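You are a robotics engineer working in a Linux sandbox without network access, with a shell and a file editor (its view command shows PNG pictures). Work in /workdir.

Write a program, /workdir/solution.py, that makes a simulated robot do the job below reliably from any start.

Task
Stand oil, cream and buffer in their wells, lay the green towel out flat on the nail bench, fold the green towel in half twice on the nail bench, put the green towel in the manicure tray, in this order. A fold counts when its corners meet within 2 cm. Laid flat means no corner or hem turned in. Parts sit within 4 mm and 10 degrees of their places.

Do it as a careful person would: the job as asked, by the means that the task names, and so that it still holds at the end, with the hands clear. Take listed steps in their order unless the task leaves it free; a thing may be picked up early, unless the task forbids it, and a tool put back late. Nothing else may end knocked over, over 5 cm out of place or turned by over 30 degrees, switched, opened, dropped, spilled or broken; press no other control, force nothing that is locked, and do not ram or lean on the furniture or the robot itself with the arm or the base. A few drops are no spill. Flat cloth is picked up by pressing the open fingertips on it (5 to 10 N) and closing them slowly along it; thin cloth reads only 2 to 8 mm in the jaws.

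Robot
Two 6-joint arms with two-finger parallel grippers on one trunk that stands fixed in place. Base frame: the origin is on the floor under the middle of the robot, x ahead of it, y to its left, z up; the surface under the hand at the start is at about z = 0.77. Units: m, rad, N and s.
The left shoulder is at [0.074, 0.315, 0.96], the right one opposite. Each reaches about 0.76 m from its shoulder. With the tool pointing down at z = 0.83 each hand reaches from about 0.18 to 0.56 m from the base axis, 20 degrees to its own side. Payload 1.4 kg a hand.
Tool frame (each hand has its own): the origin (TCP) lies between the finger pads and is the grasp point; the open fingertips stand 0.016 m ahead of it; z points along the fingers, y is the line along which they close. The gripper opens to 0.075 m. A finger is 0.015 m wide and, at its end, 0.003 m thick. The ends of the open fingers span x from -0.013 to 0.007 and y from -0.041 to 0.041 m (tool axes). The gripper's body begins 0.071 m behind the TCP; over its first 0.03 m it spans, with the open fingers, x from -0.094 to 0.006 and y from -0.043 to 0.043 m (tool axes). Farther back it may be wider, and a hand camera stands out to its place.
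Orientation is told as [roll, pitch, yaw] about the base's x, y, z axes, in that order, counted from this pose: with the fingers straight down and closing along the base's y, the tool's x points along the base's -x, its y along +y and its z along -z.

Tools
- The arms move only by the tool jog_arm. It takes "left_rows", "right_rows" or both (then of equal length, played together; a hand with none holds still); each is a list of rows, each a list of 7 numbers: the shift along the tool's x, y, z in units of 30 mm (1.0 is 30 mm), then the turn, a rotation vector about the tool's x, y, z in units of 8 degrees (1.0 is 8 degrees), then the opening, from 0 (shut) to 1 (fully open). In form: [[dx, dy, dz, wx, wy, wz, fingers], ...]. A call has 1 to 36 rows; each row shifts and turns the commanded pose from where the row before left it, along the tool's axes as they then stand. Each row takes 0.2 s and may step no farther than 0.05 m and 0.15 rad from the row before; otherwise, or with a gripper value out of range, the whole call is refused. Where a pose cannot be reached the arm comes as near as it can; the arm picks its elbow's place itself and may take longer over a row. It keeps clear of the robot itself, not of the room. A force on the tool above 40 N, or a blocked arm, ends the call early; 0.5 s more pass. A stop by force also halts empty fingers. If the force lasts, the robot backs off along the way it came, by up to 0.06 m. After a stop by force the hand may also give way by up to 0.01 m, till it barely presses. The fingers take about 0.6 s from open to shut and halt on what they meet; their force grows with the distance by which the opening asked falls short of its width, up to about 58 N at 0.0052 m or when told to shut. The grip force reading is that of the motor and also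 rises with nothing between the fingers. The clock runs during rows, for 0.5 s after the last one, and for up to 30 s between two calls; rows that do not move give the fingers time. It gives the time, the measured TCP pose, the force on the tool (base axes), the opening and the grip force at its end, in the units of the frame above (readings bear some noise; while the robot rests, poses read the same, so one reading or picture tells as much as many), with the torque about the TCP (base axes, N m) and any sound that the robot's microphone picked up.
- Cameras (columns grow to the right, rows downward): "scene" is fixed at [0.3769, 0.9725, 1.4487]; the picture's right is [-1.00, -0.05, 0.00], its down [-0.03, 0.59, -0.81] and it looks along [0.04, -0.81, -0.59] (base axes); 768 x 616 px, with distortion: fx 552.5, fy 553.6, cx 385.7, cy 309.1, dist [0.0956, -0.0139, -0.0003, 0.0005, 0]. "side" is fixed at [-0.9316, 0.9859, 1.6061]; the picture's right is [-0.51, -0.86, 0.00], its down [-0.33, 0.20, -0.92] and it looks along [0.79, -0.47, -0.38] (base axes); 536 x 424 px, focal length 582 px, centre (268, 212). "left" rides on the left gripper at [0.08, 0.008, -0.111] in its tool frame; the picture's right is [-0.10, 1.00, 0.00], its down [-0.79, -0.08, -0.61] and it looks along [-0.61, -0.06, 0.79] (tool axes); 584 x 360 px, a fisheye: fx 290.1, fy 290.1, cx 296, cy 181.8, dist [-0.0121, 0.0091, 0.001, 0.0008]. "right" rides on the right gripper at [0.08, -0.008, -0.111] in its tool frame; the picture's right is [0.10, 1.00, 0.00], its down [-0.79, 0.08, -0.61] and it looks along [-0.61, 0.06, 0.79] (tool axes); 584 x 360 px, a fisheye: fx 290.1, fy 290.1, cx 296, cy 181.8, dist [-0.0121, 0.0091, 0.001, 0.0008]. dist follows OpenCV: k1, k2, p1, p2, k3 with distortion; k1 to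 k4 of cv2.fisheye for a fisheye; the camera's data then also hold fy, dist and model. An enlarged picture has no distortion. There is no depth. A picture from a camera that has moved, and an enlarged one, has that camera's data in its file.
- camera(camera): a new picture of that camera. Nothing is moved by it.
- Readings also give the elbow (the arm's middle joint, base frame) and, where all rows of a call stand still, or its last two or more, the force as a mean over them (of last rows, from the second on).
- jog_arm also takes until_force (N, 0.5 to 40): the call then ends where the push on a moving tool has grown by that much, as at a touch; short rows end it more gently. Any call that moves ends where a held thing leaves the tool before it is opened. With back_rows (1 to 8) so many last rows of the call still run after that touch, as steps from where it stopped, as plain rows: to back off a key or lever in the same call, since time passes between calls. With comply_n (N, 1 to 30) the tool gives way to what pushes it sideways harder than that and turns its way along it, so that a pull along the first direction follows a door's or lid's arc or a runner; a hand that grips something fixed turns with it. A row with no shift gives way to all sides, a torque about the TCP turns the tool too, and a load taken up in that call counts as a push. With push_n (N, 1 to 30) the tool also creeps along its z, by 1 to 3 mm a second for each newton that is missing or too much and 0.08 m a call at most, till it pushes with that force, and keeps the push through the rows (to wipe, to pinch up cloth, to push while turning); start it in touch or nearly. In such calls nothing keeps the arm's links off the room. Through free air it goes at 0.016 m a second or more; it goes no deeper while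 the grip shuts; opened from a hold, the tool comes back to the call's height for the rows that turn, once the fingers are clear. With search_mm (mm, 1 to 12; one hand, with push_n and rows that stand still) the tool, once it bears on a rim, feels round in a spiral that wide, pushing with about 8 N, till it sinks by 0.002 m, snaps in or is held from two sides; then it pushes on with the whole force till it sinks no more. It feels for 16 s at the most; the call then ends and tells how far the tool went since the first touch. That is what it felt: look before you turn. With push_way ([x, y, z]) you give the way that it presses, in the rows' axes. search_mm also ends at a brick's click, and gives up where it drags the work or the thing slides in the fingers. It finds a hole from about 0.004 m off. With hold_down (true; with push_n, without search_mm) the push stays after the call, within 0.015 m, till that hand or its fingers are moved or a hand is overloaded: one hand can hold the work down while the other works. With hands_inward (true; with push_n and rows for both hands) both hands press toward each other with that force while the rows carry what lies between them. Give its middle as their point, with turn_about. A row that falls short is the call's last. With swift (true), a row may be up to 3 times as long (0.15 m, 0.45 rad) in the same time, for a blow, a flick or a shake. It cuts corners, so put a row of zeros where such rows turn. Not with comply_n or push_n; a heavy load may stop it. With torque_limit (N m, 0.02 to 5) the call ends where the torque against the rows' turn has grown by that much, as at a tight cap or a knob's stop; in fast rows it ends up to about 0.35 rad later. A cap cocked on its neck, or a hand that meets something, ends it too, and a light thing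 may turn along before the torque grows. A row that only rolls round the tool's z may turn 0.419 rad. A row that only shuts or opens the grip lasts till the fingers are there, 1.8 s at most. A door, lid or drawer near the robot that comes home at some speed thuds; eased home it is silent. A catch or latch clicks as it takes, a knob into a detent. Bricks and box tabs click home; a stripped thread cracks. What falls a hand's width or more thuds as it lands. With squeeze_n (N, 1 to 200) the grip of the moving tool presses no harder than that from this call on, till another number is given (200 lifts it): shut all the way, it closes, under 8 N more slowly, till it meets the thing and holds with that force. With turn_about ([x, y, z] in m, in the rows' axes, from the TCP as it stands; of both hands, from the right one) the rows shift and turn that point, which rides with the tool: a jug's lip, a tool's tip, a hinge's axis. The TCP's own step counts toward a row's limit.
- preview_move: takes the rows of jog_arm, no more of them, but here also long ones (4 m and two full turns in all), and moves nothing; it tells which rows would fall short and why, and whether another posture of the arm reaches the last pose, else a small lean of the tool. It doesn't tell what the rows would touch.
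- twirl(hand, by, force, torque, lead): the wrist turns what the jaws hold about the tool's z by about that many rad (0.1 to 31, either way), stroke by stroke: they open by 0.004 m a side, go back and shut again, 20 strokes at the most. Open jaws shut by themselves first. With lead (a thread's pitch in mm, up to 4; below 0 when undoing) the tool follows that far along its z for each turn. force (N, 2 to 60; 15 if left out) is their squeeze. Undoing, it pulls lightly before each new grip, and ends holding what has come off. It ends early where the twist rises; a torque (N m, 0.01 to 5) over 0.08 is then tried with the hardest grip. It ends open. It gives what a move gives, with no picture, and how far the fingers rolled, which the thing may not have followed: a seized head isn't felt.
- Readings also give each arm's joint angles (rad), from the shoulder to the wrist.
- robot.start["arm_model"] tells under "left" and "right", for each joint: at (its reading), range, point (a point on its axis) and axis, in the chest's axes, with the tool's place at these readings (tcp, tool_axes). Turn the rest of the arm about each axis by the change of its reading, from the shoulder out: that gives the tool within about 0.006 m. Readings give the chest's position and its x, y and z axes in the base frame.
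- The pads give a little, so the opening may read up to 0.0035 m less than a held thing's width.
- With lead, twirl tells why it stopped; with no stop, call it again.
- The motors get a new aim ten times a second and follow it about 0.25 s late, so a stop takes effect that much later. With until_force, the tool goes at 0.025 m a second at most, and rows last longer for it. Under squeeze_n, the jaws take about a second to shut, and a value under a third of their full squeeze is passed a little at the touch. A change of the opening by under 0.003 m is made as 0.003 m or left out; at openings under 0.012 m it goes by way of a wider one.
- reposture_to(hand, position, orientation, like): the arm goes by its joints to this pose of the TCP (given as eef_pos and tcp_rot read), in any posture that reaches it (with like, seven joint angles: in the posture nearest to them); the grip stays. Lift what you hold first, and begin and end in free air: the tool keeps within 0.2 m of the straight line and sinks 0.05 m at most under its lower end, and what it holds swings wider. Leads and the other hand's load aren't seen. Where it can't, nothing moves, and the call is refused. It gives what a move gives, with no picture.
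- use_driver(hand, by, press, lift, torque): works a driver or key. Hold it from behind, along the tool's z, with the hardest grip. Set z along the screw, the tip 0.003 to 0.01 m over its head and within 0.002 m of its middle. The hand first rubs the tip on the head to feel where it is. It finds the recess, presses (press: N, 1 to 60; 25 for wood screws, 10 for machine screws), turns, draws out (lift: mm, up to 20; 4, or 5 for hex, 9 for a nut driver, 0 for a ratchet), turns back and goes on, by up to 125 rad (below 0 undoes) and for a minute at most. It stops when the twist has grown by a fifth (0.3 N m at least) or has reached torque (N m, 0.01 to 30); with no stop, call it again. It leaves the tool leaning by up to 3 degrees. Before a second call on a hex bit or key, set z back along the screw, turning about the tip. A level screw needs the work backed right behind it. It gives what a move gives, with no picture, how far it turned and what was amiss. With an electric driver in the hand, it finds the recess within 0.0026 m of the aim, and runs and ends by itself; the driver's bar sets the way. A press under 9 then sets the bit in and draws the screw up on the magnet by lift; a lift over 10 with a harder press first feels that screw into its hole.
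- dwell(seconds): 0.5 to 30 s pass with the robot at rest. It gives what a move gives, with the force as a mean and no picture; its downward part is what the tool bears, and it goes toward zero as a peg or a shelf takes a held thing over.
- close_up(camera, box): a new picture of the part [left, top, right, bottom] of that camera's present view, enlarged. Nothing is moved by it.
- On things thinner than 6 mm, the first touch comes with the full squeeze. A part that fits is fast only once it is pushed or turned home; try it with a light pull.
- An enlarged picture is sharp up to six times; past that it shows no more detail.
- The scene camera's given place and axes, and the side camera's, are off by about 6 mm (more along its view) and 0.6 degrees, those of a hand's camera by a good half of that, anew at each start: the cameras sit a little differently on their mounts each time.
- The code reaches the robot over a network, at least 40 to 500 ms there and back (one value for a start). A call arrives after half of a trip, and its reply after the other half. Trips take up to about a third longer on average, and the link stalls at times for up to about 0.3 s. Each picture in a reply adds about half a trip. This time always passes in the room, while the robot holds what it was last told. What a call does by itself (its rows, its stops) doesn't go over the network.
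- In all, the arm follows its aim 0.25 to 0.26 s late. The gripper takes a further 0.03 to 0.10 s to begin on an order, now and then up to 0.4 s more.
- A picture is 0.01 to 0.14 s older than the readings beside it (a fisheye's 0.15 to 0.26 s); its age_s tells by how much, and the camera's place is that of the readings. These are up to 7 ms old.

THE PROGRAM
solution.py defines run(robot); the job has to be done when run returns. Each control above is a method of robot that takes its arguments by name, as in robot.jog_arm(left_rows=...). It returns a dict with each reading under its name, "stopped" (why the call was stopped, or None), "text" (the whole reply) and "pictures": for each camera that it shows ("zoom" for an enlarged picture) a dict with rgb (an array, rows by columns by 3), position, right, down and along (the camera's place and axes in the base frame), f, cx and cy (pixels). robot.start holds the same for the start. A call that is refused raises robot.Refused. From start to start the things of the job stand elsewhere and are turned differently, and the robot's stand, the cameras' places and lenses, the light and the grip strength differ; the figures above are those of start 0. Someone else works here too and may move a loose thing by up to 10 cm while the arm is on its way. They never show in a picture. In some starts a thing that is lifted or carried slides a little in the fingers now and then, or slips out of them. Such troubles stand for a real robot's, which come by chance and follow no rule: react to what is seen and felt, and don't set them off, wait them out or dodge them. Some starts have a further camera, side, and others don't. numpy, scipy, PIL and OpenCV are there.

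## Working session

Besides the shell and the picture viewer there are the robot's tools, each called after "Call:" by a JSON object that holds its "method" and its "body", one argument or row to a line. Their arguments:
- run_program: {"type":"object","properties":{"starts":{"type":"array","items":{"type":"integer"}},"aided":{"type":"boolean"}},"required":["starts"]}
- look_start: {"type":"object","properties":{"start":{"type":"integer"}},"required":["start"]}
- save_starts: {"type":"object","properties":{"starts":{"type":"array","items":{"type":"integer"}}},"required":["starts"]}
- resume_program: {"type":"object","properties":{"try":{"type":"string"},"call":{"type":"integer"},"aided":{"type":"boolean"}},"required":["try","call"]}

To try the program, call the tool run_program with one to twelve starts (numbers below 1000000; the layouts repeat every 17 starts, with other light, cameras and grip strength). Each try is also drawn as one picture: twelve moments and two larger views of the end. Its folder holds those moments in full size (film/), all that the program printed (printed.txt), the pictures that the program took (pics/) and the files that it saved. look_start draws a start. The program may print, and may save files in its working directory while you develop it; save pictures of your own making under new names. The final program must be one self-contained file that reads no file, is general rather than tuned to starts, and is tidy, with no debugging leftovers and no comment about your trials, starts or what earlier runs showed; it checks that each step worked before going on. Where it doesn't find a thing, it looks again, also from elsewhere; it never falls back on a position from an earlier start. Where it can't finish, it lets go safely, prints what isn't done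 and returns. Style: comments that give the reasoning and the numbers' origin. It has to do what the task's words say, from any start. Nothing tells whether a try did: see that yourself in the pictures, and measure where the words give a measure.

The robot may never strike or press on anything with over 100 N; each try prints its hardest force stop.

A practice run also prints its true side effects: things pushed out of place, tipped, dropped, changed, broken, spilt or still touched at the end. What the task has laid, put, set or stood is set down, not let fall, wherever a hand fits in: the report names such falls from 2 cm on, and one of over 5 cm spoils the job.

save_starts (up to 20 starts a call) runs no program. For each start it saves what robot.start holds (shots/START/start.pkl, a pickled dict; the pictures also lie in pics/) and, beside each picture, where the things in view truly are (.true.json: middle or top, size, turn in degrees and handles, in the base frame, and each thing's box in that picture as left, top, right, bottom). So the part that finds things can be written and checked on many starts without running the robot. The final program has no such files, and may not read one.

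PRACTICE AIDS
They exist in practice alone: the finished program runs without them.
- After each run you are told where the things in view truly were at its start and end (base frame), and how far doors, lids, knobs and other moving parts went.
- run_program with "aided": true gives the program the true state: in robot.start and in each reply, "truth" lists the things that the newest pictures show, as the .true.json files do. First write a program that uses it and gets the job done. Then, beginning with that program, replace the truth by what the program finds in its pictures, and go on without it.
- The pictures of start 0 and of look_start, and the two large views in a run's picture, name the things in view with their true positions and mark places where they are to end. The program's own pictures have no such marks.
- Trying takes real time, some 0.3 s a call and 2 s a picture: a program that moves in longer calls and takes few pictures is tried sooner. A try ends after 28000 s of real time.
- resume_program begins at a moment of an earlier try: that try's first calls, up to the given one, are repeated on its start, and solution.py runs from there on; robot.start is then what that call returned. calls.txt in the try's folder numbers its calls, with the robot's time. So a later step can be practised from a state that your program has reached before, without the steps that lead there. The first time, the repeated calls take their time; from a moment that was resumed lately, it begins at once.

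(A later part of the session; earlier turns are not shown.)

```bash
cd /workdir && cat src/k_fold.py
```

```text
class Folder:
    """Folds the flat towel twice and puts it in the tray."""

    INSET = 0.03    # how far from the short hems the first fold is pinched
    # The second fold leaves the outer layer 2 cm behind the inner one, as it has farther to go round. Pinches that
    # are turned by this much (rad) slide the halves of the first fold along each other, which makes up for half of it.
    SKEW = 0.22
    TILT = -0.28    # rad: at the packet's fold, this brings the outer fingertip lower than the inner by its thickness

    def __init__(self, hands, tray, standing):
        self.hands, self.rig, self.bench, self.tray, self.standing = hands, hands.rig, hands.bench, tray, standing
        # The once folded towel is laid where the right hand reaches its left end and the left hand its middle.
        self.home = np.array([min(self.bench.edge + 0.11, 0.5), min(-0.14, tray.box(0)[:, 1].min() - LONG / 2 - 0.042)])
        self.packet = None  # about where the twice folded towel lies

    @staticmethod
    def axes(cloth):
        """The middle of the towel's rectangle, the way of its longer sides (to the left), and its length and width."""
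        a, b, c, _ = corners = cloth.rectangle()
        long, short = sorted([a - b, c - b], key=np.linalg.norm, reverse=True)
        return corners.mean(0), unit(long) * np.sign(long[1]), np.linalg.norm(long), np.linalg.norm(short)

    def checked(self, cloth, lengths, widths, what):
        """The towel, if it makes a full rectangle of about this size. Layers that do not meet make it larger."""
        _, _, length, width = self.axes(cloth)
        log(what, mm([length, width]), 'fill %.2f' % (cloth.area / length / width), pairs(), tw())
        if not (lengths[0] < length < lengths[1] and widths[0] < width < widths[1] and cloth.area > 0.8 * length * width):
            raise Lost("the towel is not %s" % what)
        return cloth

    def see_flat(self):
        cloth = Spreader(self.hands).inspect()
        if not Spreader.is_flat(cloth):
            raise Lost("the towel no longer lies flat")
        return cloth

    def first_fold(self, cloth):
        """Long hem onto long hem, with both hands.

        A pinch leaves a ripple that would spoil the corners' meeting, so the towel is pinched on the line of the fold.
        Lifted, its halves hang side by side with their corners free, and they are drawn down onto the bench together.
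        """
        hands, rig = self.hands, self.rig
        middle, along, _, _ = self.axes(cloth)
        ahead = -left_of(along)
        places = {}
        for arm in rig.arms:
            xy = middle + arm.side * along * (LONG / 2 - self.INSET)
            places[arm] = xy, hands.steady(arm, [at(xy, BENCH_Z + h) for h in (-0.01, 0.03)], heading(-arm.side * along) + self.SKEW)
        hands.hover(places, hands.OPENING)
        for arm, (xy, R) in places.items():
            near, outward = Cloth([rig.look(arm)]), arm.side * along
            centre, end = near.centre(xy, ahead, 0.018), near.border(xy - 0.02 * outward, outward, 0.03)
            if true('green towel'): C = corners(); ends = C[np.argsort(C[:, 1] * arm.side)[2:], :2]; log(' true', mm(np.dot(ends.mean(0) - centre, ahead)), mm(dist(*ends)))  #DEV
            log(' free', [mm(c) for c, _, _ in near.free_corners()])
            log(' centre', arm.name, mm(centre - xy), 'inset', mm(dist(end, xy)), 'width', mm(dist(near.border(xy, ahead, 0.018), near.border(xy, -ahead, 0.018))))
            if dist(centre, xy) > 0.025 or abs(np.dot(end - xy, outward) - self.INSET) > 0.025:
                raise Lost("the towel has been moved")
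            places[arm] = centre, R
        hands.lift({arm: (xy, R, (0, 0)) for arm, (xy, R) in places.items()}, 0.003, 0.003)
        span, depth = dist(*(xy for xy, _ in places.values())), SHORT / 2 - hands.OPENING / 2
        routes = {}
        for arm, (xy, R) in places.items():
            end, R = self.home + [-0.07, arm.side * span / 2], rot_z(-self.SKEW) @ R
            # The way down is shallow while the hems touch, so that both halves trail and neither can splay forward.
            routes[arm] = [hands.slanted(arm, at(xy, BENCH_Z + depth + 0.045), R)] + [
                hands.slanted(arm, at(end + [back, 0], BENCH_Z + h), rot_z(-heading(ahead)) @ R) for back, h in (
                    (depth + 0.08, depth + 0.05), (depth + 0.075, depth + 0.035), (depth - 0.025, depth - 0.025),
                    (0.03, 0.035), (0, 0.012))]
        hands.convey({arm: route[:2] for arm, route in routes.items()}, 0.12, rest=3)
        log(' hangs', [mm(a.gap) for a in rig.arms], [mm(a.tip()) for a in rig.arms], [round(np.degrees(a.lean())) for a in rig.arms], tw())
        hands.convey({arm: route[2:] for arm, route in routes.items()}, 0.1)
        log(' down', [mm(a.tip()) for a in rig.arms], tw())
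        hands.release(rig.arms, 0.04)

    def see_strip(self):
        places = {arm: self.home + [-0.02, 0.16 * arm.side] for arm in self.rig.arms}
        cloth = self.hands.survey(places, CLOTH_Z + 0.003, 0.0)
        zoom(self.rig, self.rig.left, cloth.rectangle()[3]); zoom(self.rig, self.rig.right, cloth.rectangle()[2])  #DEV
        return self.checked(cloth, (0.39, 0.445), (0.125, 0.168), "folded once")

    def second_fold(self, cloth):
        """Short hem onto short hem: the right hand turns the left half over like a page, and the other stays as it lies.

        One finger stands on the bench beyond the hem and sweeps both layers up against the other, which pins them.
        """
        hands, rig, arm = self.hands, self.rig, self.rig.right
        opening, reach, inset = 0.07, 0.063, 0.042   # the inner finger stands so far from the short and the long hem
        along = self.axes(cloth)[1]
        start, goal = (cloth.extreme(side * along - left_of(along)) for side in (1, -1))
        along = unit(start - goal)
        ahead = -left_of(along)
        place = lambda: start - inset * ahead - along * (reach - opening / 2)
        yaw = heading(ahead)
        # Some lean keeps the hand's body from the extractor at the end of the turn.
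        lean = max(hands.least_lean(arm, [(at(place() + 0.01 * along, BENCH_Z + h), yaw, -0.05) for h in (-0.01, 0.04)]), 0.25)
        R = hands.tilted(yaw, lean, -0.05)
        rig.park(rig.left)
        hands.hover({arm: (place(), R)}, opening)
        start = Cloth([rig.look(arm)], CLOTH_Z + 0.003).box_corner(start, along, ahead)
        if true('green towel'): C = corners()[:, :2]; log(' start', mm(start), mm((C - start) @ along), mm((C - start) @ ahead), 'lean %.0f' % np.degrees(lean))  #DEV
        hands.lift({arm: (place(), R, -along * opening / 2)}, 0.005, 0.006, 0.018)
        spot, held = hands.pinched[arm], start - hands.pressed[arm] + along * opening / 2
        # By as much as the hand fell short of its sweep, the towel has been dragged to the left.
        goal = goal + along * (opening / 2 - np.dot(hands.pressed[arm] - spot, along))
        # Let go, the hem springs out to 18 mm less than the length it was held by, and 2 mm ahead (both measured).
        end = lambda: goal + along * (np.dot(held, along) - 0.018) - ahead * (np.dot(held, ahead) + 0.002)
        # The arc keeps inside the circle round the fold, so that the lower half is never pulled at.
        arc = lambda *stops: [hands.pose(at(spot + s * (end() - spot), BENCH_Z + h), hands.tilted(yaw, lean, tilt))
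                              for s, h, tilt in stops]
        hands.convey({arm: arc((0.15, 0.055, 0), (0.4, 0.08, 0), (0.6, 0.08, 0))}, 0.1, rest=2)
        log(' mid', mm(arm.gap), 'held', mm(held), tw())
        try:
            if arm.gap < 0.006:
                raise Lost("a layer slipped from the fingers")
            goal = Cloth([rig.look(arm)], CLOTH_Z + 0.003).box_corner(goal, -along, ahead)
        except Lost:
            hands.convey({arm: arc((0.4, 0.08, 0), (0.15, 0.055, 0), (0, 0.02, 0))}, 0.1)
            raise
        if true('green towel'): C = corners()[:, :2]; log(' goal', mm(goal), mm((C - goal) @ along), mm((C - goal) @ ahead))  #DEV
        route = arc((0.82, 0.06, 0.5), (0.94, 0.035, 0.8), (1, 0.016, 0.8))
        hands.convey({arm: route}, 0.1)
        rig.settle({arm: route[-1]}, 0.003, 1)
        log(' down', mm(arm.gap), mm(arm.tip() - at(end(), BENCH_Z)), tw())
        # Freed, the pinched hem springs open. The lower finger is then drawn out from under it.
        hands.release([arm], opening, {arm: UP}, at(-opening * along, 0.01))
        self.packet = goal + along * LONG / 4 - ahead * SHORT / 4

    def see_packet(self, slack=0.012):
        """The twice folded towel. Once it has been handled, or lies higher in the tray, it may look larger."""
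        arm = self.rig.right if self.packet[1] < 0 else self.rig.left
        self.rig.park(self.rig.other(arm))
        cloth = self.hands.survey({arm: self.packet}, CLOTH_Z + 0.01, 0.0, twice=True)
        self.packet = self.axes(cloth)[0]
        zoom(self.rig, arm, cloth.rectangle()[2])  #DEV
        return self.checked(cloth, (0.185 - slack, 0.228 + slack), (0.125 - slack, 0.172 + slack), "folded twice")

    def into_tray(self, cloth):
        """Take the packet by its fold, which holds all layers together, and draw it over the rim into the open part."""
        hands, rig, arm, opening = self.hands, self.rig, self.rig.left, 0.055
        tray = self.tray = track_tray(rig, self.tray)[0]
        middle, along, length, _ = self.axes(cloth)
        # One finger stands on the bench beside the fold and pushes it up against the other, which pins the packet.
        yaw, xy = heading(-left_of(along)), middle + along * (length / 2 + 0.012 - opening / 2)
        lean = hands.least_lean(arm, [(at(xy - along * back, BENCH_Z + h), yaw, self.TILT)
                                      for back in (0, 0.03) for h in (-0.005, 0.035)])
        R = hands.tilted(yaw, lean, self.TILT)
        if clearance(hand_points(*hands.pose(at(xy, BENCH_Z + 0.008), R), opening), self.standing) < 0.003:
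            raise Lost("the hand has no room beside the towel")
        hands.hover({arm: (xy, R)}, opening, 0.06)
        near = Cloth([rig.look(arm)], BENCH_Z + 0.014)
        seen = near.border(xy - 0.03 * along, along, 0.02) + along * (0.012 - opening / 2)
        log(' fold', mm(seen - xy), 'lean', round(np.degrees(lean)))
        if dist(seen, xy) > 0.03:
            raise Lost("the towel has been moved")
        hands.lift({arm: (seen, R, -along * opening / 2)}, 0.008, 0.006)
        route, last = self.way_in(tray, hands.pinched[arm], along, length, lean)
        try:
            hands.convey({arm: route}, 0.12)
            log(' enters', mm(arm.gap), tw())
            hands.convey({arm: last}, 0.08)
        finally:
            self.packet = arm.tip()[:2] - 0.07 * along
        log(' down', mm(arm.tip()), tw())
        hands.release([arm], 0.028)

    def way_in(self, tray, spot, along, length, lean):
        """The poses by which the left hand draws the packet from a spot into the tray, and those that set it down."""
        hands, arm = self.hands, self.rig.left
        quarters = round(tray.yaw / (np.pi / 2))
        yaw = tray.yaw - quarters * np.pi / 2
        inward, goal = way(yaw + np.pi / 2), tray.to_base(tray.OPEN_MIDDLE)[:2]
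        # The hems trail 3 cm less than the packet's length behind the fingers, and have to clear the rim.
        stop = max(length / 2, length + 0.006 - tray.OPEN_HALF[1 - quarters % 2]) - 0.03
        stops = [(goal + s * inward, h) for s, h in ((-0.17, 0.065), (0.0, 0.06), (stop - 0.015, 0.045), (stop, 0.026))]
        stops = [(xy, h) for xy, h in stops[:2] if np.dot(xy - spot, inward) > 0.06] + stops[2:]
        # A trailing end follows late, so the hand swings a little beyond the tray's line first.
        if np.dot(stops[0][0] - spot, inward) > 0.15:
            aside = np.dot(goal - spot, left_of(inward))
            stops.insert(0, (spot + 0.11 * inward + 1.2 * aside * left_of(inward), 0.06))
        before = [hands.slanted(arm, at(xy, BENCH_Z + h), hands.tilted(yaw, lean, self.TILT))
                  for xy, h in stops if np.dot(xy - goal, inward) < -0.1]
        # The hand's axes change no more than it takes to keep 15 mm from the things in the wells, and off the mirror.
        options = []
        for new, tilt in itertools.product(np.arange(0, hands.MOST_LEAN, 0.025), (self.TILT, 0.0, 0.15)):
            poses = [hands.pose(at(xy, BENCH_Z + h), hands.tilted(yaw, new, tilt)) for xy, h in stops[len(before):]]
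            if min(arm.room(*pose) for pose in poses[-2:]) > 0:
                clear = min(clearance(hand_points(*pose, 0.028), self.standing) for pose in poses[-2:])
                options.append((min(clear, 0.015) - 0.002 * (abs(new - lean) + tilt), poses))
        if not options:
            raise Lost("the tray is out of the left hand's reach")
        poses = before + max(options, key=lambda option: option[0])[1]
        log(' way in', 'lean %.2f' % lean, np.round(poses[-1][1][:, 2], 2), mm(max(o[0] for o in options)), mm(stop))
        start = hands.slanted(arm, at(spot + 0.03 * along, BENCH_Z + 0.05), hands.tilted(heading(-left_of(along)), lean, self.TILT))
        return [start] + poses[:-1], poses[-1:]

    def in_tray(self, cloth):
        """Whether the packet lies within the tray's walls, and keeps off the wells."""
        own = self.tray.to_own(cloth.outline)
        log(' beyond', mm(own.min(0)), mm(own.max(0)))
        return np.all(abs(own) < Tray.HALF + 0.002) and own[:, 1].max() < Tray.WELLS["cream"][1] - 0.01

    def repeat(self, see, step, cloth=None):
        """Do a step, and again if it fails but leaves the towel in shape; see() objects if it does not."""
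        for _ in range(3):
            cloth = cloth or see()
            try:
                return step(cloth)
            except Lost as lost:
                print("Trying again, as", lost)
                self.hands.put_down()
                cloth = None
        raise Lost("the towel cannot be taken up")

    def run(self, done):
        """Do the towel's steps, and note each in done. If a fold goes wrong, the towel is laid out flat again."""
        first = len(done)
        for _ in range(6):
            del done[first:]
            cloth = Spreader(self.hands).run()
            done.append("flat")
            checkpoint(self.rig, 'flat%d' % _)  #DEV
            try:
                self.repeat(self.see_flat, self.first_fold, cloth)
                self.repeat(self.see_strip, self.second_fold)
                cloth = self.see_packet(0.0)
                done.append("folded")
                checkpoint(self.rig, 'packet', packet=self.packet)  #DEV
                for _ in range(3):
                    self.repeat(self.see_packet, self.into_tray, cloth)
                    cloth = self.see_packet()
                    if self.in_tray(cloth):
                        done.append("in the tray")
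                        return
                raise Trouble("the towel does not lie within the tray")
            except Lost as lost:
                print("Trying again, as", lost)
                self.hands.put_down()
        del done[first:]
        raise Trouble("the folds do not come out right")
```

```bash
cd /workdir && cat src/i_pinch.py src/m_main.py src/x_run.py src/x_dev.py
```

```text
# ------------------------------------------------------------------------------------- handling the towel

class Hands:
    """The moves that the work on the towel is made of. Places are those of the fingertips."""

    EMPTY = 0.0012      # shut on nothing the jaws read 0; each layer of towel adds 1.8 mm
    MOST_LEAN = 0.75    # rad: with the tips on the bench, more lean would bring the camera within 2 cm of it
    PRESS = 0.014       # the arm gives about 2 mm to a newton, so this much lag is the 5 to 10 N a pinch needs
    OPENING = 0.048     # the towel is too stiff to buckle between fingers much closer than this

    def __init__(self, rig, bench, solids):
        self.rig, self.bench, self.solids = rig, bench, solids
        self.holding = {}   # for each arm that holds the towel: how far from the corner it was pinched
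        self.pressed, self.pinched = {}, {}     # for each arm: where its fingertips last pressed, and where they shut

    @staticmethod
    def pose(tip, R):
        return np.asarray(tip) - R @ TIP, R

    def travel(self, goals, height=0.94):
        if self.rig.travel(goals, height=height, rest=2):
            raise Lost("an arm was stopped on its way")

    def survey(self, places, z=CLOTH_Z, yaw=None, twice=False):
        """Look at a place on the bench with each of these arms, from 0.3 m above it.

        A second picture, with the fingers shut, shows what the open ones hide.
        """
        goals = {}
        for arm, xy in places.items():
            arm.grip, goals[arm] = 1.0, arm.view_of(xy[:2], arm.outward(xy) if yaw is None else yaw)
        self.travel(goals)
        views = [self.rig.look(arm) for arm in goals]
        if twice:
            self.rig.fingers({arm: 0.17 for arm in goals})
            views += [self.rig.look(arm) for arm in goals]
        return Cloth(views, z)

    def overview(self):
        """The towel as the scene camera sees it, with the arms out of the way."""
        self.rig.park()
        return Cloth([self.rig.look(None, [self.bench.place(u, v) for u in (-0.05, 0.42) for v in (-0.6, 0.6)])])

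    def footing(self, cloth, point, opening, yaw):
        """The place nearest to a point at which both fingertips stand 7 mm within the towel and the bench; or None."""
        around = point + Plan((-0.06, -0.06), (0.06, 0.06), 0.001).xy.reshape(-1, 2)
        for finger in (-1, 0, 1):
            xy = around + finger * way(yaw + np.pi / 2) * (opening / 2 + 0.002)
            around = around[np.minimum(cloth.plan.value(cloth.inside, xy), xy[:, 0] - self.bench.edge - 0.004) >= 0.007]
            if not len(around):
                return None
        return around[np.argmin(np.linalg.norm(around - point, axis=1))]

    def is_clear(self, xy, R, opening):
        """Whether the hand has room with its fingertips on the bench at this place."""
        return clearance(hand_points(*self.pose(at(xy, BENCH_Z), R), opening), self.solids) > 0.004

    def grasp(self, arm, cloth, point, opening, chord):
        """A pinch as near to a point as may be, closing along a chord if it can."""
        options = []
        for turn in np.radians(np.arange(-60, 61, 15)):
            yaw = wrap(heading(chord) + np.pi / 2 + turn - arm.outward(point), np.pi) + arm.outward(point)
            xy = self.footing(cloth, point, opening, yaw)
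            for lean in np.arange(0, self.MOST_LEAN, 0.025) if xy is not None else ():
                poses = [self.pose(at(xy + shift * unit(chord), BENCH_Z + h), aim(yaw, lean))
                         for shift in (0, opening / 2 + 0.01) for h in (-0.01, 0.1)]
                if min(arm.room(*pose) for pose in poses) > 0.02:
                    if self.is_clear(xy, aim(yaw, lean), opening):
                        options.append((dist(xy, point) + 0.02 * lean + 0.03 * abs(turn), xy, aim(yaw, lean)))
                    break
        if not options:
            raise Lost("the %s hand finds no pinch there" % arm.name)
        return min(options, key=lambda option: option[0])[1:]

    def can_pinch(self, arm, cloth, corner, chord):
        """Whether an arm finds a pinch close to a corner."""
        try:
            return dist(self.grasp(arm, cloth, corner, self.OPENING, chord)[0], corner) < 0.06
        except Lost:
            return False

    def pinch(self, arm, cloth, corner, pointing, chord):
        """Pinch up a corner that points that way; the towel will be stretched from it along a chord."""
        for attempt in range(3):
            opening = self.OPENING + 0.01 * attempt
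            xy, R = self.grasp(arm, cloth, corner, opening, chord)
            arm.grip = opening / 0.075
            self.travel({arm: self.pose(at(xy, BENCH_Z + 0.07), R)}, 0 if attempt else 0.92)
            near = Cloth([self.rig.look(arm)])
            seen = near.extreme(pointing, corner, 0.06)
            try:
                xy, R = self.grasp(arm, near, seen, opening, chord)
            except Lost:
                if dist(seen, corner) > 0.025:  # else it is only that the fingers hide too much from so near
                    raise
            # The finger on the towel's side stays put and the other one sweeps the corner toward it.
            sweep = unit(R[:2, 1]) * np.dot(R[:2, 1], unit(chord)) * opening / 2
            log(' corner', arm.name, mm(seen), 'true off', mm(off_corner(seen)), 'pinch off', mm(xy - seen))
            if self.take({arm: (xy, R, sweep)}):
                self.holding[arm] = dist(xy + sweep, seen)
                return
        raise Lost("the towel does not come up in the fingers")

    def hover(self, places, opening, height=0.05):
        """Bring the open fingers over places, each given with the tool's axes."""
        for arm in places:
            arm.grip = opening / 0.075
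        self.travel({arm: self.slanted(arm, at(xy, BENCH_Z + height), R) for arm, (xy, R) in places.items()}, 0.9)

    def lift(self, plans, height=0.003, least=EMPTY, press=PRESS):
        """Pinch up the towel where its top lies so high; the jaws have to read at least so much."""
        self.holding = dict.fromkeys(self.take(plans, press, BENCH_Z + height, 0.0015), 0.0)
        if min(arm.gap for arm in plans) < least:
            raise Lost("the towel does not come up in the fingers")

    def take(self, plans, press=PRESS, z=CLOTH_Z, within=0.003):
        """Press the open fingertips on the towel, shut them slowly and lift a little. Returns the arms that hold it.

        plans gives for each arm the place, the tool's axes, and how far the hand moves while it shuts.
        """
        rig = self.rig
        poses = lambda height: {arm: self.pose(at(xy, z + height), R) for arm, (xy, R, _) in plans.items()}
        rig.move(poses(0.015), speed=0.12)
        rig.settle(poses(0.015), within, 2)
        self.press(poses(0), press)
        self.pressed = {arm: arm.tip()[:2] for arm in plans}
        for a in plans: log(' press', a.name, mm(a.tip() - at(plans[a][0], BENCH_Z)), a.force, 'lean %.0f yaw %.0f open %.0f' % (np.degrees(a.lean()), np.degrees(a.yaw()), a.gap * 1000))
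        # Rows that only shut the fingers wait for them by themselves; after rows that also move, they need time.
        waits = 3 if any(np.any(sweep) for _, _, sweep in plans.values()) else 1
        commands, grips, shares = {}, {}, np.r_[np.linspace(0.1, 0.8, 8), np.ones(waits)]
        for arm, (_, _, sweep) in plans.items():
            p, R = arm.pose()
            step = arm.solve(p + at(sweep, -0.001), R) - arm.q
            commands[arm] = [arm.command + step * t for t in shares]
            grips[arm] = arm.grip * (1 - shares)
        stopped = rig.play(commands, grips)
        for _ in range(3):
            stopped = stopped and rig.fingers({arm: 0.0 for arm in plans})
        self.pinched = {arm: arm.tip()[:2] for arm in plans}
        for a in plans: log(' shut', a.name, mm(a.tip() - at(plans[a][0], BENCH_Z)), mm(a.gap), snap(rig, 'shut', a))
        shut = {arm: self.pose(arm.tip(), R) for arm, (_, R, _) in plans.items()}
        rig.move({arm: rig.raised(arm, p, R, p[2] + 0.025) for arm, (p, R) in shut.items()}, speed=0.1)
        log(' took', [(a.name, mm(a.gap)) for a in plans], tw())
        return [arm for arm in plans if arm.gap > self.EMPTY]

    def press(self, poses, lag):
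        """Go down until each tool trails its command by this much, wherever the surface turns out to be."""
        paths = {arm: [arm.solve(p + [0, 0, z], R) for z in np.linspace(0.011, -lag, 6)] for arm, (p, R) in poses.items()}
        self.rig.follow(paths, free=False)
        depth = {arm: lag for arm in poses}
        for _ in range(3):
            more = {}
            for arm, (p, R) in poses.items():
                missing = lag - (arm.pose()[0][2] - (p[2] - depth[arm]))
                if missing > 0.003:
                    step = arm.solve(p - [0, 0, depth[arm] + missing], R) - arm.solve(p - [0, 0, depth[arm]], R)
                    more[arm], depth[arm] = [arm.command + step] * 2, depth[arm] + missing
            if not more or self.rig.play(more):
                return

    def carry(self, routes, speed=0.2, rest=1):
        """Move the fingertips through places, each given with the yaw wanted there (None: the arm's own line)."""
        goals = {}
        for arm, route in routes.items():
            goals[arm], p0, yaw0, lean0 = [], arm.tip(), arm.yaw(), arm.lean()
            for leg, (p1, yaw1) in enumerate(route):
                yaw1 = yaw0 + wrap((arm.outward(p1) if yaw1 is None else yaw1) - yaw0)
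                for t in np.linspace(0, 1, 7)[1:]:
                    tip = p0 + t * (np.asarray(p1) - p0)
                    R = arm.tool_at(tip, yaw0 + t * (yaw1 - yaw0), lean0 * (1 - t) * (leg == 0))
                    goals[arm].append(self.pose(tip, R))
                p0, yaw0 = np.asarray(p1), yaw1
        self.convey(goals, speed, rest)

    def convey(self, goals, speed, rest=1):
        """Move through poses with the towel in the fingers."""
        for _ in range(3):
            stopped = self.rig.move(goals, speed=speed, rest=rest)
            if any(arm.gap < self.EMPTY for arm in self.holding):
                raise Lost("the towel slipped from the fingers")
            if not stopped:
                return
            if self.rig.reply["stopped"]:
                break
            # A row that falls short at the end of a joint's range ends the call, but the rest of the way is still open.
            passed = min(np.argmin([dist(arm.pose()[0], p) for p, _ in poses]) for arm, poses in goals.items())
            goals = {arm: poses[min(passed + 1, len(poses) - 1):] for arm, poses in goals.items()}
        raise Lost("a move with the towel was stopped")

    def steady(self, arm, tips, yaw):
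        """The most upright axes with which the fingertips reach all these places, so that what they hold is not tilted."""
        return aim(yaw, self.least_lean(arm, [(tip, yaw, 0.0) for tip in tips]))

    @staticmethod
    def tilted(yaw, lean, tilt):
        """Tool axes that are leant, and then tilted toward the side of the left finger."""
        return rot_z(yaw) @ rot_x(tilt) @ aim(0, lean)

    def least_lean(self, arm, stops):
        """The least lean that does for all these places of the fingertips, each with its yaw and tilt."""
        for lean in np.arange(0, self.MOST_LEAN, 0.025):
            if min(arm.room(*self.pose(tip, self.tilted(yaw, lean, tilt))) for tip, yaw, tilt in stops) > 0.02:
                return lean
        raise Lost("a place is out of the %s arm's reach" % arm.name)

    def slanted(self, arm, tip, R, least=0.0):
        """The tool's pose with the fingertips at a place, tilted outward from these axes as little as the arm needs."""
        for tilt in np.arange(least, 1.2, 0.02):
            pose = self.pose(tip, rot_y(-tilt) @ R)
            if arm.room(*pose) > 0.02:
                return pose
        raise Lost("a place is out of the %s arm's reach" % arm.name)

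    def stretched(self, span, stations, speed=0.15, rest=1):
        """Carry the towel through places (u, h) with the hands side by side, so far apart."""
        # Beyond 0.17 m from the bench's middle a hand would meet the extractor or the tray; within 0.11 m, its fellow.
        self.carry({arm: [(self.bench.place(u, arm.side * np.clip(span / 2, 0.11, 0.17), h), 0.0) for u, h in stations]
                    for arm in self.rig.arms}, speed, rest)

    def curtain(self, span, stations, speed, rest=1):
        """Likewise with the fingers closing across the hem that they hold, and both hands tilted outward alike."""
        arms, stations = self.rig.arms, np.array(stations)
        goals = {arm: [] for arm in arms}
        for s in np.arange(0, len(stations) - 0.99, 0.25):
            u, h = (np.interp(s, np.arange(len(stations)), values) for values in stations.T)
            for tilt in np.arange(0, 1.4, 0.02):
                poses = {arm: self.pose(self.bench.place(u, arm.side * span / 2, h),
                                        rot_y(-tilt) @ aim(-arm.side * np.pi / 2)) for arm in arms}
                if min(arm.room(*poses[arm]) for arm in arms) > 0.03:
                    break
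            else:
                raise Lost("a place is out of the arms' reach")
            for arm in arms:
                goals[arm].append(poses[arm])
        self.convey(goals, speed, rest)

    def release(self, arms, opening=0.026, toward=None, away=(0, 0, 0)):
        """Open the fingers, draw them away and lift them clear.

        A hand for which toward has a direction moves that way as it opens, so that its other finger stays put.
        """
        rig, commands, grips = self.rig, {}, {}
        for arm in arms:
            p, R = arm.pose()
            side = np.sign(np.dot(R[:, 1], toward[arm])) if toward else 0
            step = arm.solve(p + side * R[:, 1] * opening / 2, R) - arm.q
            commands[arm] = arm.lead([arm.q + step * t for t in np.linspace(0, 1, 6)[1:]])
            grips[arm] = np.linspace(0, opening / 0.075, 6)[1:]
            self.holding.pop(arm, None)
        if rig.play(commands, grips):
            rig.fingers({arm: opening / 0.075 for arm in arms})
        if any(away): log(' open', tw(), snap(rig, 'open', arms[0]))
        poses = {arm: (arm.pose()[0] + away, arm.pose()[1]) for arm in arms}
        rig.move({arm: [(p, R), rig.raised(arm, p, R, p[2] + 0.07)] for arm, (p, R) in poses.items()}, speed=0.15)

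    def put_down(self):
        """Lower whatever is still held onto the bench and let go: where it is, if that is low and over the bench."""
        arms = [arm for arm in self.rig.arms if arm.grip < 0.1]
        held = [arm for arm in arms if arm.gap > self.EMPTY]
        self.holding = {}
        try:
            if any(arm.tip()[2] > BENCH_Z + 0.1 or arm.tip()[0] < self.bench.edge for arm in held):
                if len(held) == 1:
                    self.rig.park(self.rig.other(held[0]))
                # Drawn inward first, what hangs over the bench's edge is pulled up onto it.
                self.carry({arm: [(self.bench.place(u, 0.12 * arm.side, h), None) for u, h in ((0.15, 0.3), (0.2, 0.025))]
                            for arm in held})
            elif held:
                self.rig.move({arm: self.pose(at(arm.tip(), BENCH_Z + 0.025), arm.pose()[1]) for arm in held}, speed=0.1)
        except Lost:
            pass    # it is being let go anyway
        if arms:
            self.release(arms, 0.04)


# ------------------------------------------------------------------------------------------------ the job

STEPS = ["oil, cream and buffer stood in their wells", "the towel laid out flat", "the towel folded twice",
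         "the towel put in the tray"]


def set_up(rig):
    """Calibrate, and take the measure of the bench. Returns the tray and the bench."""
    tray, views = calibrate(rig)
    bench = Bench(views, tray)
    for arm in rig.arms:
        arm.fence[1] = bench.mirror_end
    dev_gauge(rig, tray, bench)  #DEV
    return tray, bench


def job(robot):
    rig, done, hands = Rig(robot), [], None
    RIG[0] = rig  #DEV
    try:
        tray, bench = set_up(rig)
        stander = Stander(rig, tray, bench)
        stander.run()
        done.append("stood")
        checkpoint(rig, 'stood')  #DEV
        standing = [item.solid() for item in stander.items]
        hands = Hands(rig, bench, [bench.extractor] + stander.tray.solids() + standing)
        Folder(hands, stander.tray, standing).run(done)
        # Whatever has left its well in the meantime is stood there again.
        done.remove("stood")
        stander.run()
        done.append("stood")
    except (Trouble, robot.Refused) as trouble:
        print("Stopped:", trouble)
    try:
        if hands:
            hands.put_down()
        rig.park()
    except (Trouble, robot.Refused) as trouble:
        print("The hands could not be drawn back:", trouble)
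    missing = [step for step, key in zip(STEPS, ("stood", "flat", "folded", "in the tray")) if key not in done]
    print("Not done: " + "; ".join(missing) if missing else "The job is done.")

TMAX=880
@guarded
def run(robot):
    job(Rec(robot))

# ---- development only
import pickle, time, os
np.set_printoptions(precision=4,suppress=True,linewidth=200)
RIG=[None]; LOG=[]; T0=time.time(); D=np.radians
def log(*a):
    r=RIG[0]
    with open('log.txt','a') as f: print('%6.1f %4d #%d'%(r.reply.get('time',0) if r else 0,time.time()-T0,r.robot.n if r else 0),*a,file=f)
def mm(v): return np.round(np.asarray(v)*1000,1)
def true(name,rig=None):
    for t in (rig or RIG[0]).robot.truth:
        if t['name']==name and 'top' not in t: return t
def keep(name,obj): pickle.dump(obj,open(name+'.pkl','wb'))
def cal_state(rig): return [(a.offset,a.shift,a.mount_turn,a.mount_shift) for a in rig.arms],rig.scene_turn,rig.scene_shift
def set_cal(rig,st):
    for a,s in zip(rig.arms,st[0]): a.offset,a.shift,a.mount_turn,a.mount_shift=s
    rig.scene_turn,rig.scene_shift=st[1:]
class Rec:
    """counts calls, keeps the truth and the readings"""
    def __init__(s,robot,start=None,n=0):
        s.r=robot; s.start=start or robot.start; s.n=n; s.Refused=robot.Refused; s.truth=robot.start.get('truth',[]); s.rows=[]
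    def __getattr__(s,name):
        f=getattr(s.r,name)
        def call(**k):
            r=f(**k); s.n+=1
            if r.get('truth'):
                new={(t['name'],'top' in t) for t in r['truth']}
                s.truth=list(r['truth'])+[t for t in s.truth if (t['name'],'top' in t) not in new]
            return r
        return call
def sid(robot):
    p=np.array(robot.start['pictures']['scene']['position']); return '%s'%('_'.join('%.4f'%v for v in p))
def checkpoint(rig,tag,**extra):
    st={k:v for k,v in rig.robot.start.items()}
    keep('ck_'+tag,dict(start=st,n=rig.robot.n,cal=cal_state(rig),cmd=[(a.command,a.grip) for a in rig.arms],**extra)); log('checkpoint',tag)
def resumed(robot,path):
    d=pickle.load(open(path,'rb')); rig=RIG[0]=Rig(Rec(robot,d['start'],d['n'])); set_cal(rig,d['cal'])
    now=robot.start if 'left_eef_pos' in robot.start else rig.robot.dwell(seconds=0.5)
    rig.take(now)
    for a,c in zip(rig.arms,d['cmd']):
        a.command,a.grip=c if c[0] is not None else (a.q+a.SAG,c[1])
    return rig,d
def variant(name):
    k=0
    while True:
        try: os.close(os.open('/workdir/cache/var_%s_%d'%(name,k),os.O_CREAT|os.O_EXCL)); return k
        except FileExistsError: k+=1
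def dev_setup(rig):
    """calibrate, or take it from the cache of this very start (development only)"""
    key='/workdir/cache/c_%s.pkl'%sid(rig.robot)
    if os.path.exists(key):
        st,tp,ty,bd,fence=pickle.load(open(key,'rb')); set_cal(rig,st); log('cached'); tray=Tray(tp[:2],ty)
        bench=Bench.__new__(Bench); bench.__dict__.update(bd); bench.extractor=Solid.__new__(Solid); bench.extractor.__dict__.update(bd['extractor'])
        for a in rig.arms: a.fence=np.array([tray.p[0]+Tray.MIRROR,fence[1]])
        bench.tray_side=tray.box(0)[:,1].min()
    else:
        tray,views=calibrate(rig); bench=Bench(views,tray)
        for a in rig.arms: a.fence[1]=bench.mirror_end
        data=pickle.dumps((cal_state(rig),tray.p,tray.yaw,dict(bench.__dict__,extractor=bench.extractor.__dict__),rig.left.fence)); open(key,'wb').write(data)
    dev_gauge(rig,tray,bench,False)
    return tray,bench
def dev_gauge(rig,tray,bench,save=True):
    if save: open('/workdir/cache/c_%s.pkl'%sid(rig.robot),'wb').write(pickle.dumps((cal_state(rig),tray.p,tray.yaw,dict(bench.__dict__,extractor=bench.extractor.__dict__),rig.left.fence)))
    T=true('manicure tray'); top=[t for t in rig.robot.truth if t['name']=='nail bench']
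    if T and top:
        turn=wrap(tray.yaw-D(T['yaw'])); GAUGE[:]=[rot_z(turn),tray.p-rot_z(turn)@at(T['centre'][:2],tray.p[2])]
        top=gauge(top[0]['top'])
        log('bench edge',mm(bench.edge-top[0]+0.215),'middle',mm(bench.middle-top[1]),'mirror',mm(bench.mirror_end-top[1]-0.26),'gauge %.1f'%np.degrees(turn))
GAUGE=[np.eye(3),np.zeros(3)]
def gauge(p): return np.asarray(p)@GAUGE[0].T+GAUGE[1]
def off_corner(xy): return np.linalg.norm(corners()[:,:2]-xy,axis=1).min() if true('green towel') else -1
_look=Rig.look
def look(self,arm=None,at_points=None):
    import sys
    return keepview(_look(self,arm,at_points),TAG.pop() if TAG else sys._getframe(1).f_code.co_name.strip('<>'))
Rig.look=look; TAG=[]
def corners(rig=None): return gauge(true('green towel',rig)['own_corners'])
def tw():
    t=true('green towel')
    return (str(np.round(corners()*1000-[0,0,770]).astype(int).tolist())+' open %.2f top %.3f'%(t['lies_open'],t['top_z'])+str({k:v for k,v in t.items() if k not in('name','centre','corners','top_z','own_corners','lies_open','box')} or '')) if t else ''
def keepview(v,tag):
    rig=RIG[0]; LOG.append(0)
    pickle.dump(dict(tag=tag,cam=v.arm.name if v.arm else 'scene',pic=v.picture,p=v.p,R=v.R,towel=true('green towel'),poses=[a.pose() for a in rig.arms],gaps=[a.gap for a in rig.arms],gauge=list(GAUGE)),open('s%03d_%s.pkl'%(len(LOG),tag),'wb')); return v
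def snap(rig,tag,arm=None,pts=None):
    if SNAP: TAG.append(tag); rig.look(arm,pts)
    return ''
SNAP=False
def resume_any(robot,n,call=0):
    st=pickle.load(open('/workdir/shots/%d/start.pkl'%n,'rb')); rig=RIG[0]=Rig(Rec(robot,st,call)); rig.tray,rig.bench=dev_setup(rig)
    rig.take(rig.robot.dwell(seconds=0.5))
    for a in rig.arms: a.command=a.q+a.SAG; a.grip=0.0 if a.gap<0.016 else min(a.gap/0.075,1)
    return rig

NAMES={'oil':'cuticle oil','cream':'hand cream','buffer':'nail buffer'}
def true_foot(item):
    t=true(NAMES[item.name]); return gauge(t['centre'])-[0,0,item.height/2] if t else None
def off_item(item):
    t=true(NAMES[item.name])
    if not t or item.foot is None: return None
    return list(mm(item.foot-true_foot(item)))+([round(np.degrees(wrap(item.yaw-heading(GAUGE[0][:,0])-D(t['yaw']),np.pi/2)),1)] if item.square else [])
def snap_item(rig,item,held):
    if not true(NAMES[item.name]): return ''
    snap(rig,'held',rig.left); p,R=rig.left.pose(); t=true(NAMES[item.name])
    return 'true-model %s %s'%(mm(true_foot(item)-p-R@held[0]),{k:v for k,v in t.items() if k not in('name','centre','size','box')})
SWEEP=1; TMAX=900

def guarded(f):
    def run(robot):
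        try: f(robot)
        except Trouble as t:
            import traceback; log('TROUBLE',t,[f.name for f in traceback.extract_tb(t.__traceback__)][2:]); print('trouble',t)
        except Exception as e:
            import traceback; open('log.txt','a').write(traceback.format_exc()); print('CRASH',repr(e)[:150])
        log('end')
    return run

def keep_sight(item,views,foot,axes,tray):
    LOG.append(0); t=true(NAMES[item.name])
    keep('g%03d_%s'%(len(LOG),item.name),dict(name=item.name,views=[dict(pic=v.picture,p=v.p,R=v.R,hands=v.hands) for v in views],foot=foot,axes=axes,tray=(tray.p,tray.yaw),true=true_foot(item),t=t)); return ''

def pairs():
    if not true('green towel'): return ''
    C=corners(); return 'pairs '+' '.join('%d%d:%s'%(a,b,np.round(1000*(C[a]-C[b])).astype(int).tolist()) for a,b in itertools.combinations(range(4),2) if dist(C[a],C[b])<0.1)

def zoom(rig,arm,xy):
    TAG.append('zoom'); rig.look(arm,[at(xy+[a,b],CLOTH_Z+0.01) for a in (-0.09,0.03) for b in (-0.06,0.06)])
import builtins
def print(*a,**k):
    if k: return builtins.print(*a,**k)
    log('PRINT',*a)
    if not str(a[0]).startswith('Trying'): builtins.print(*a)
```

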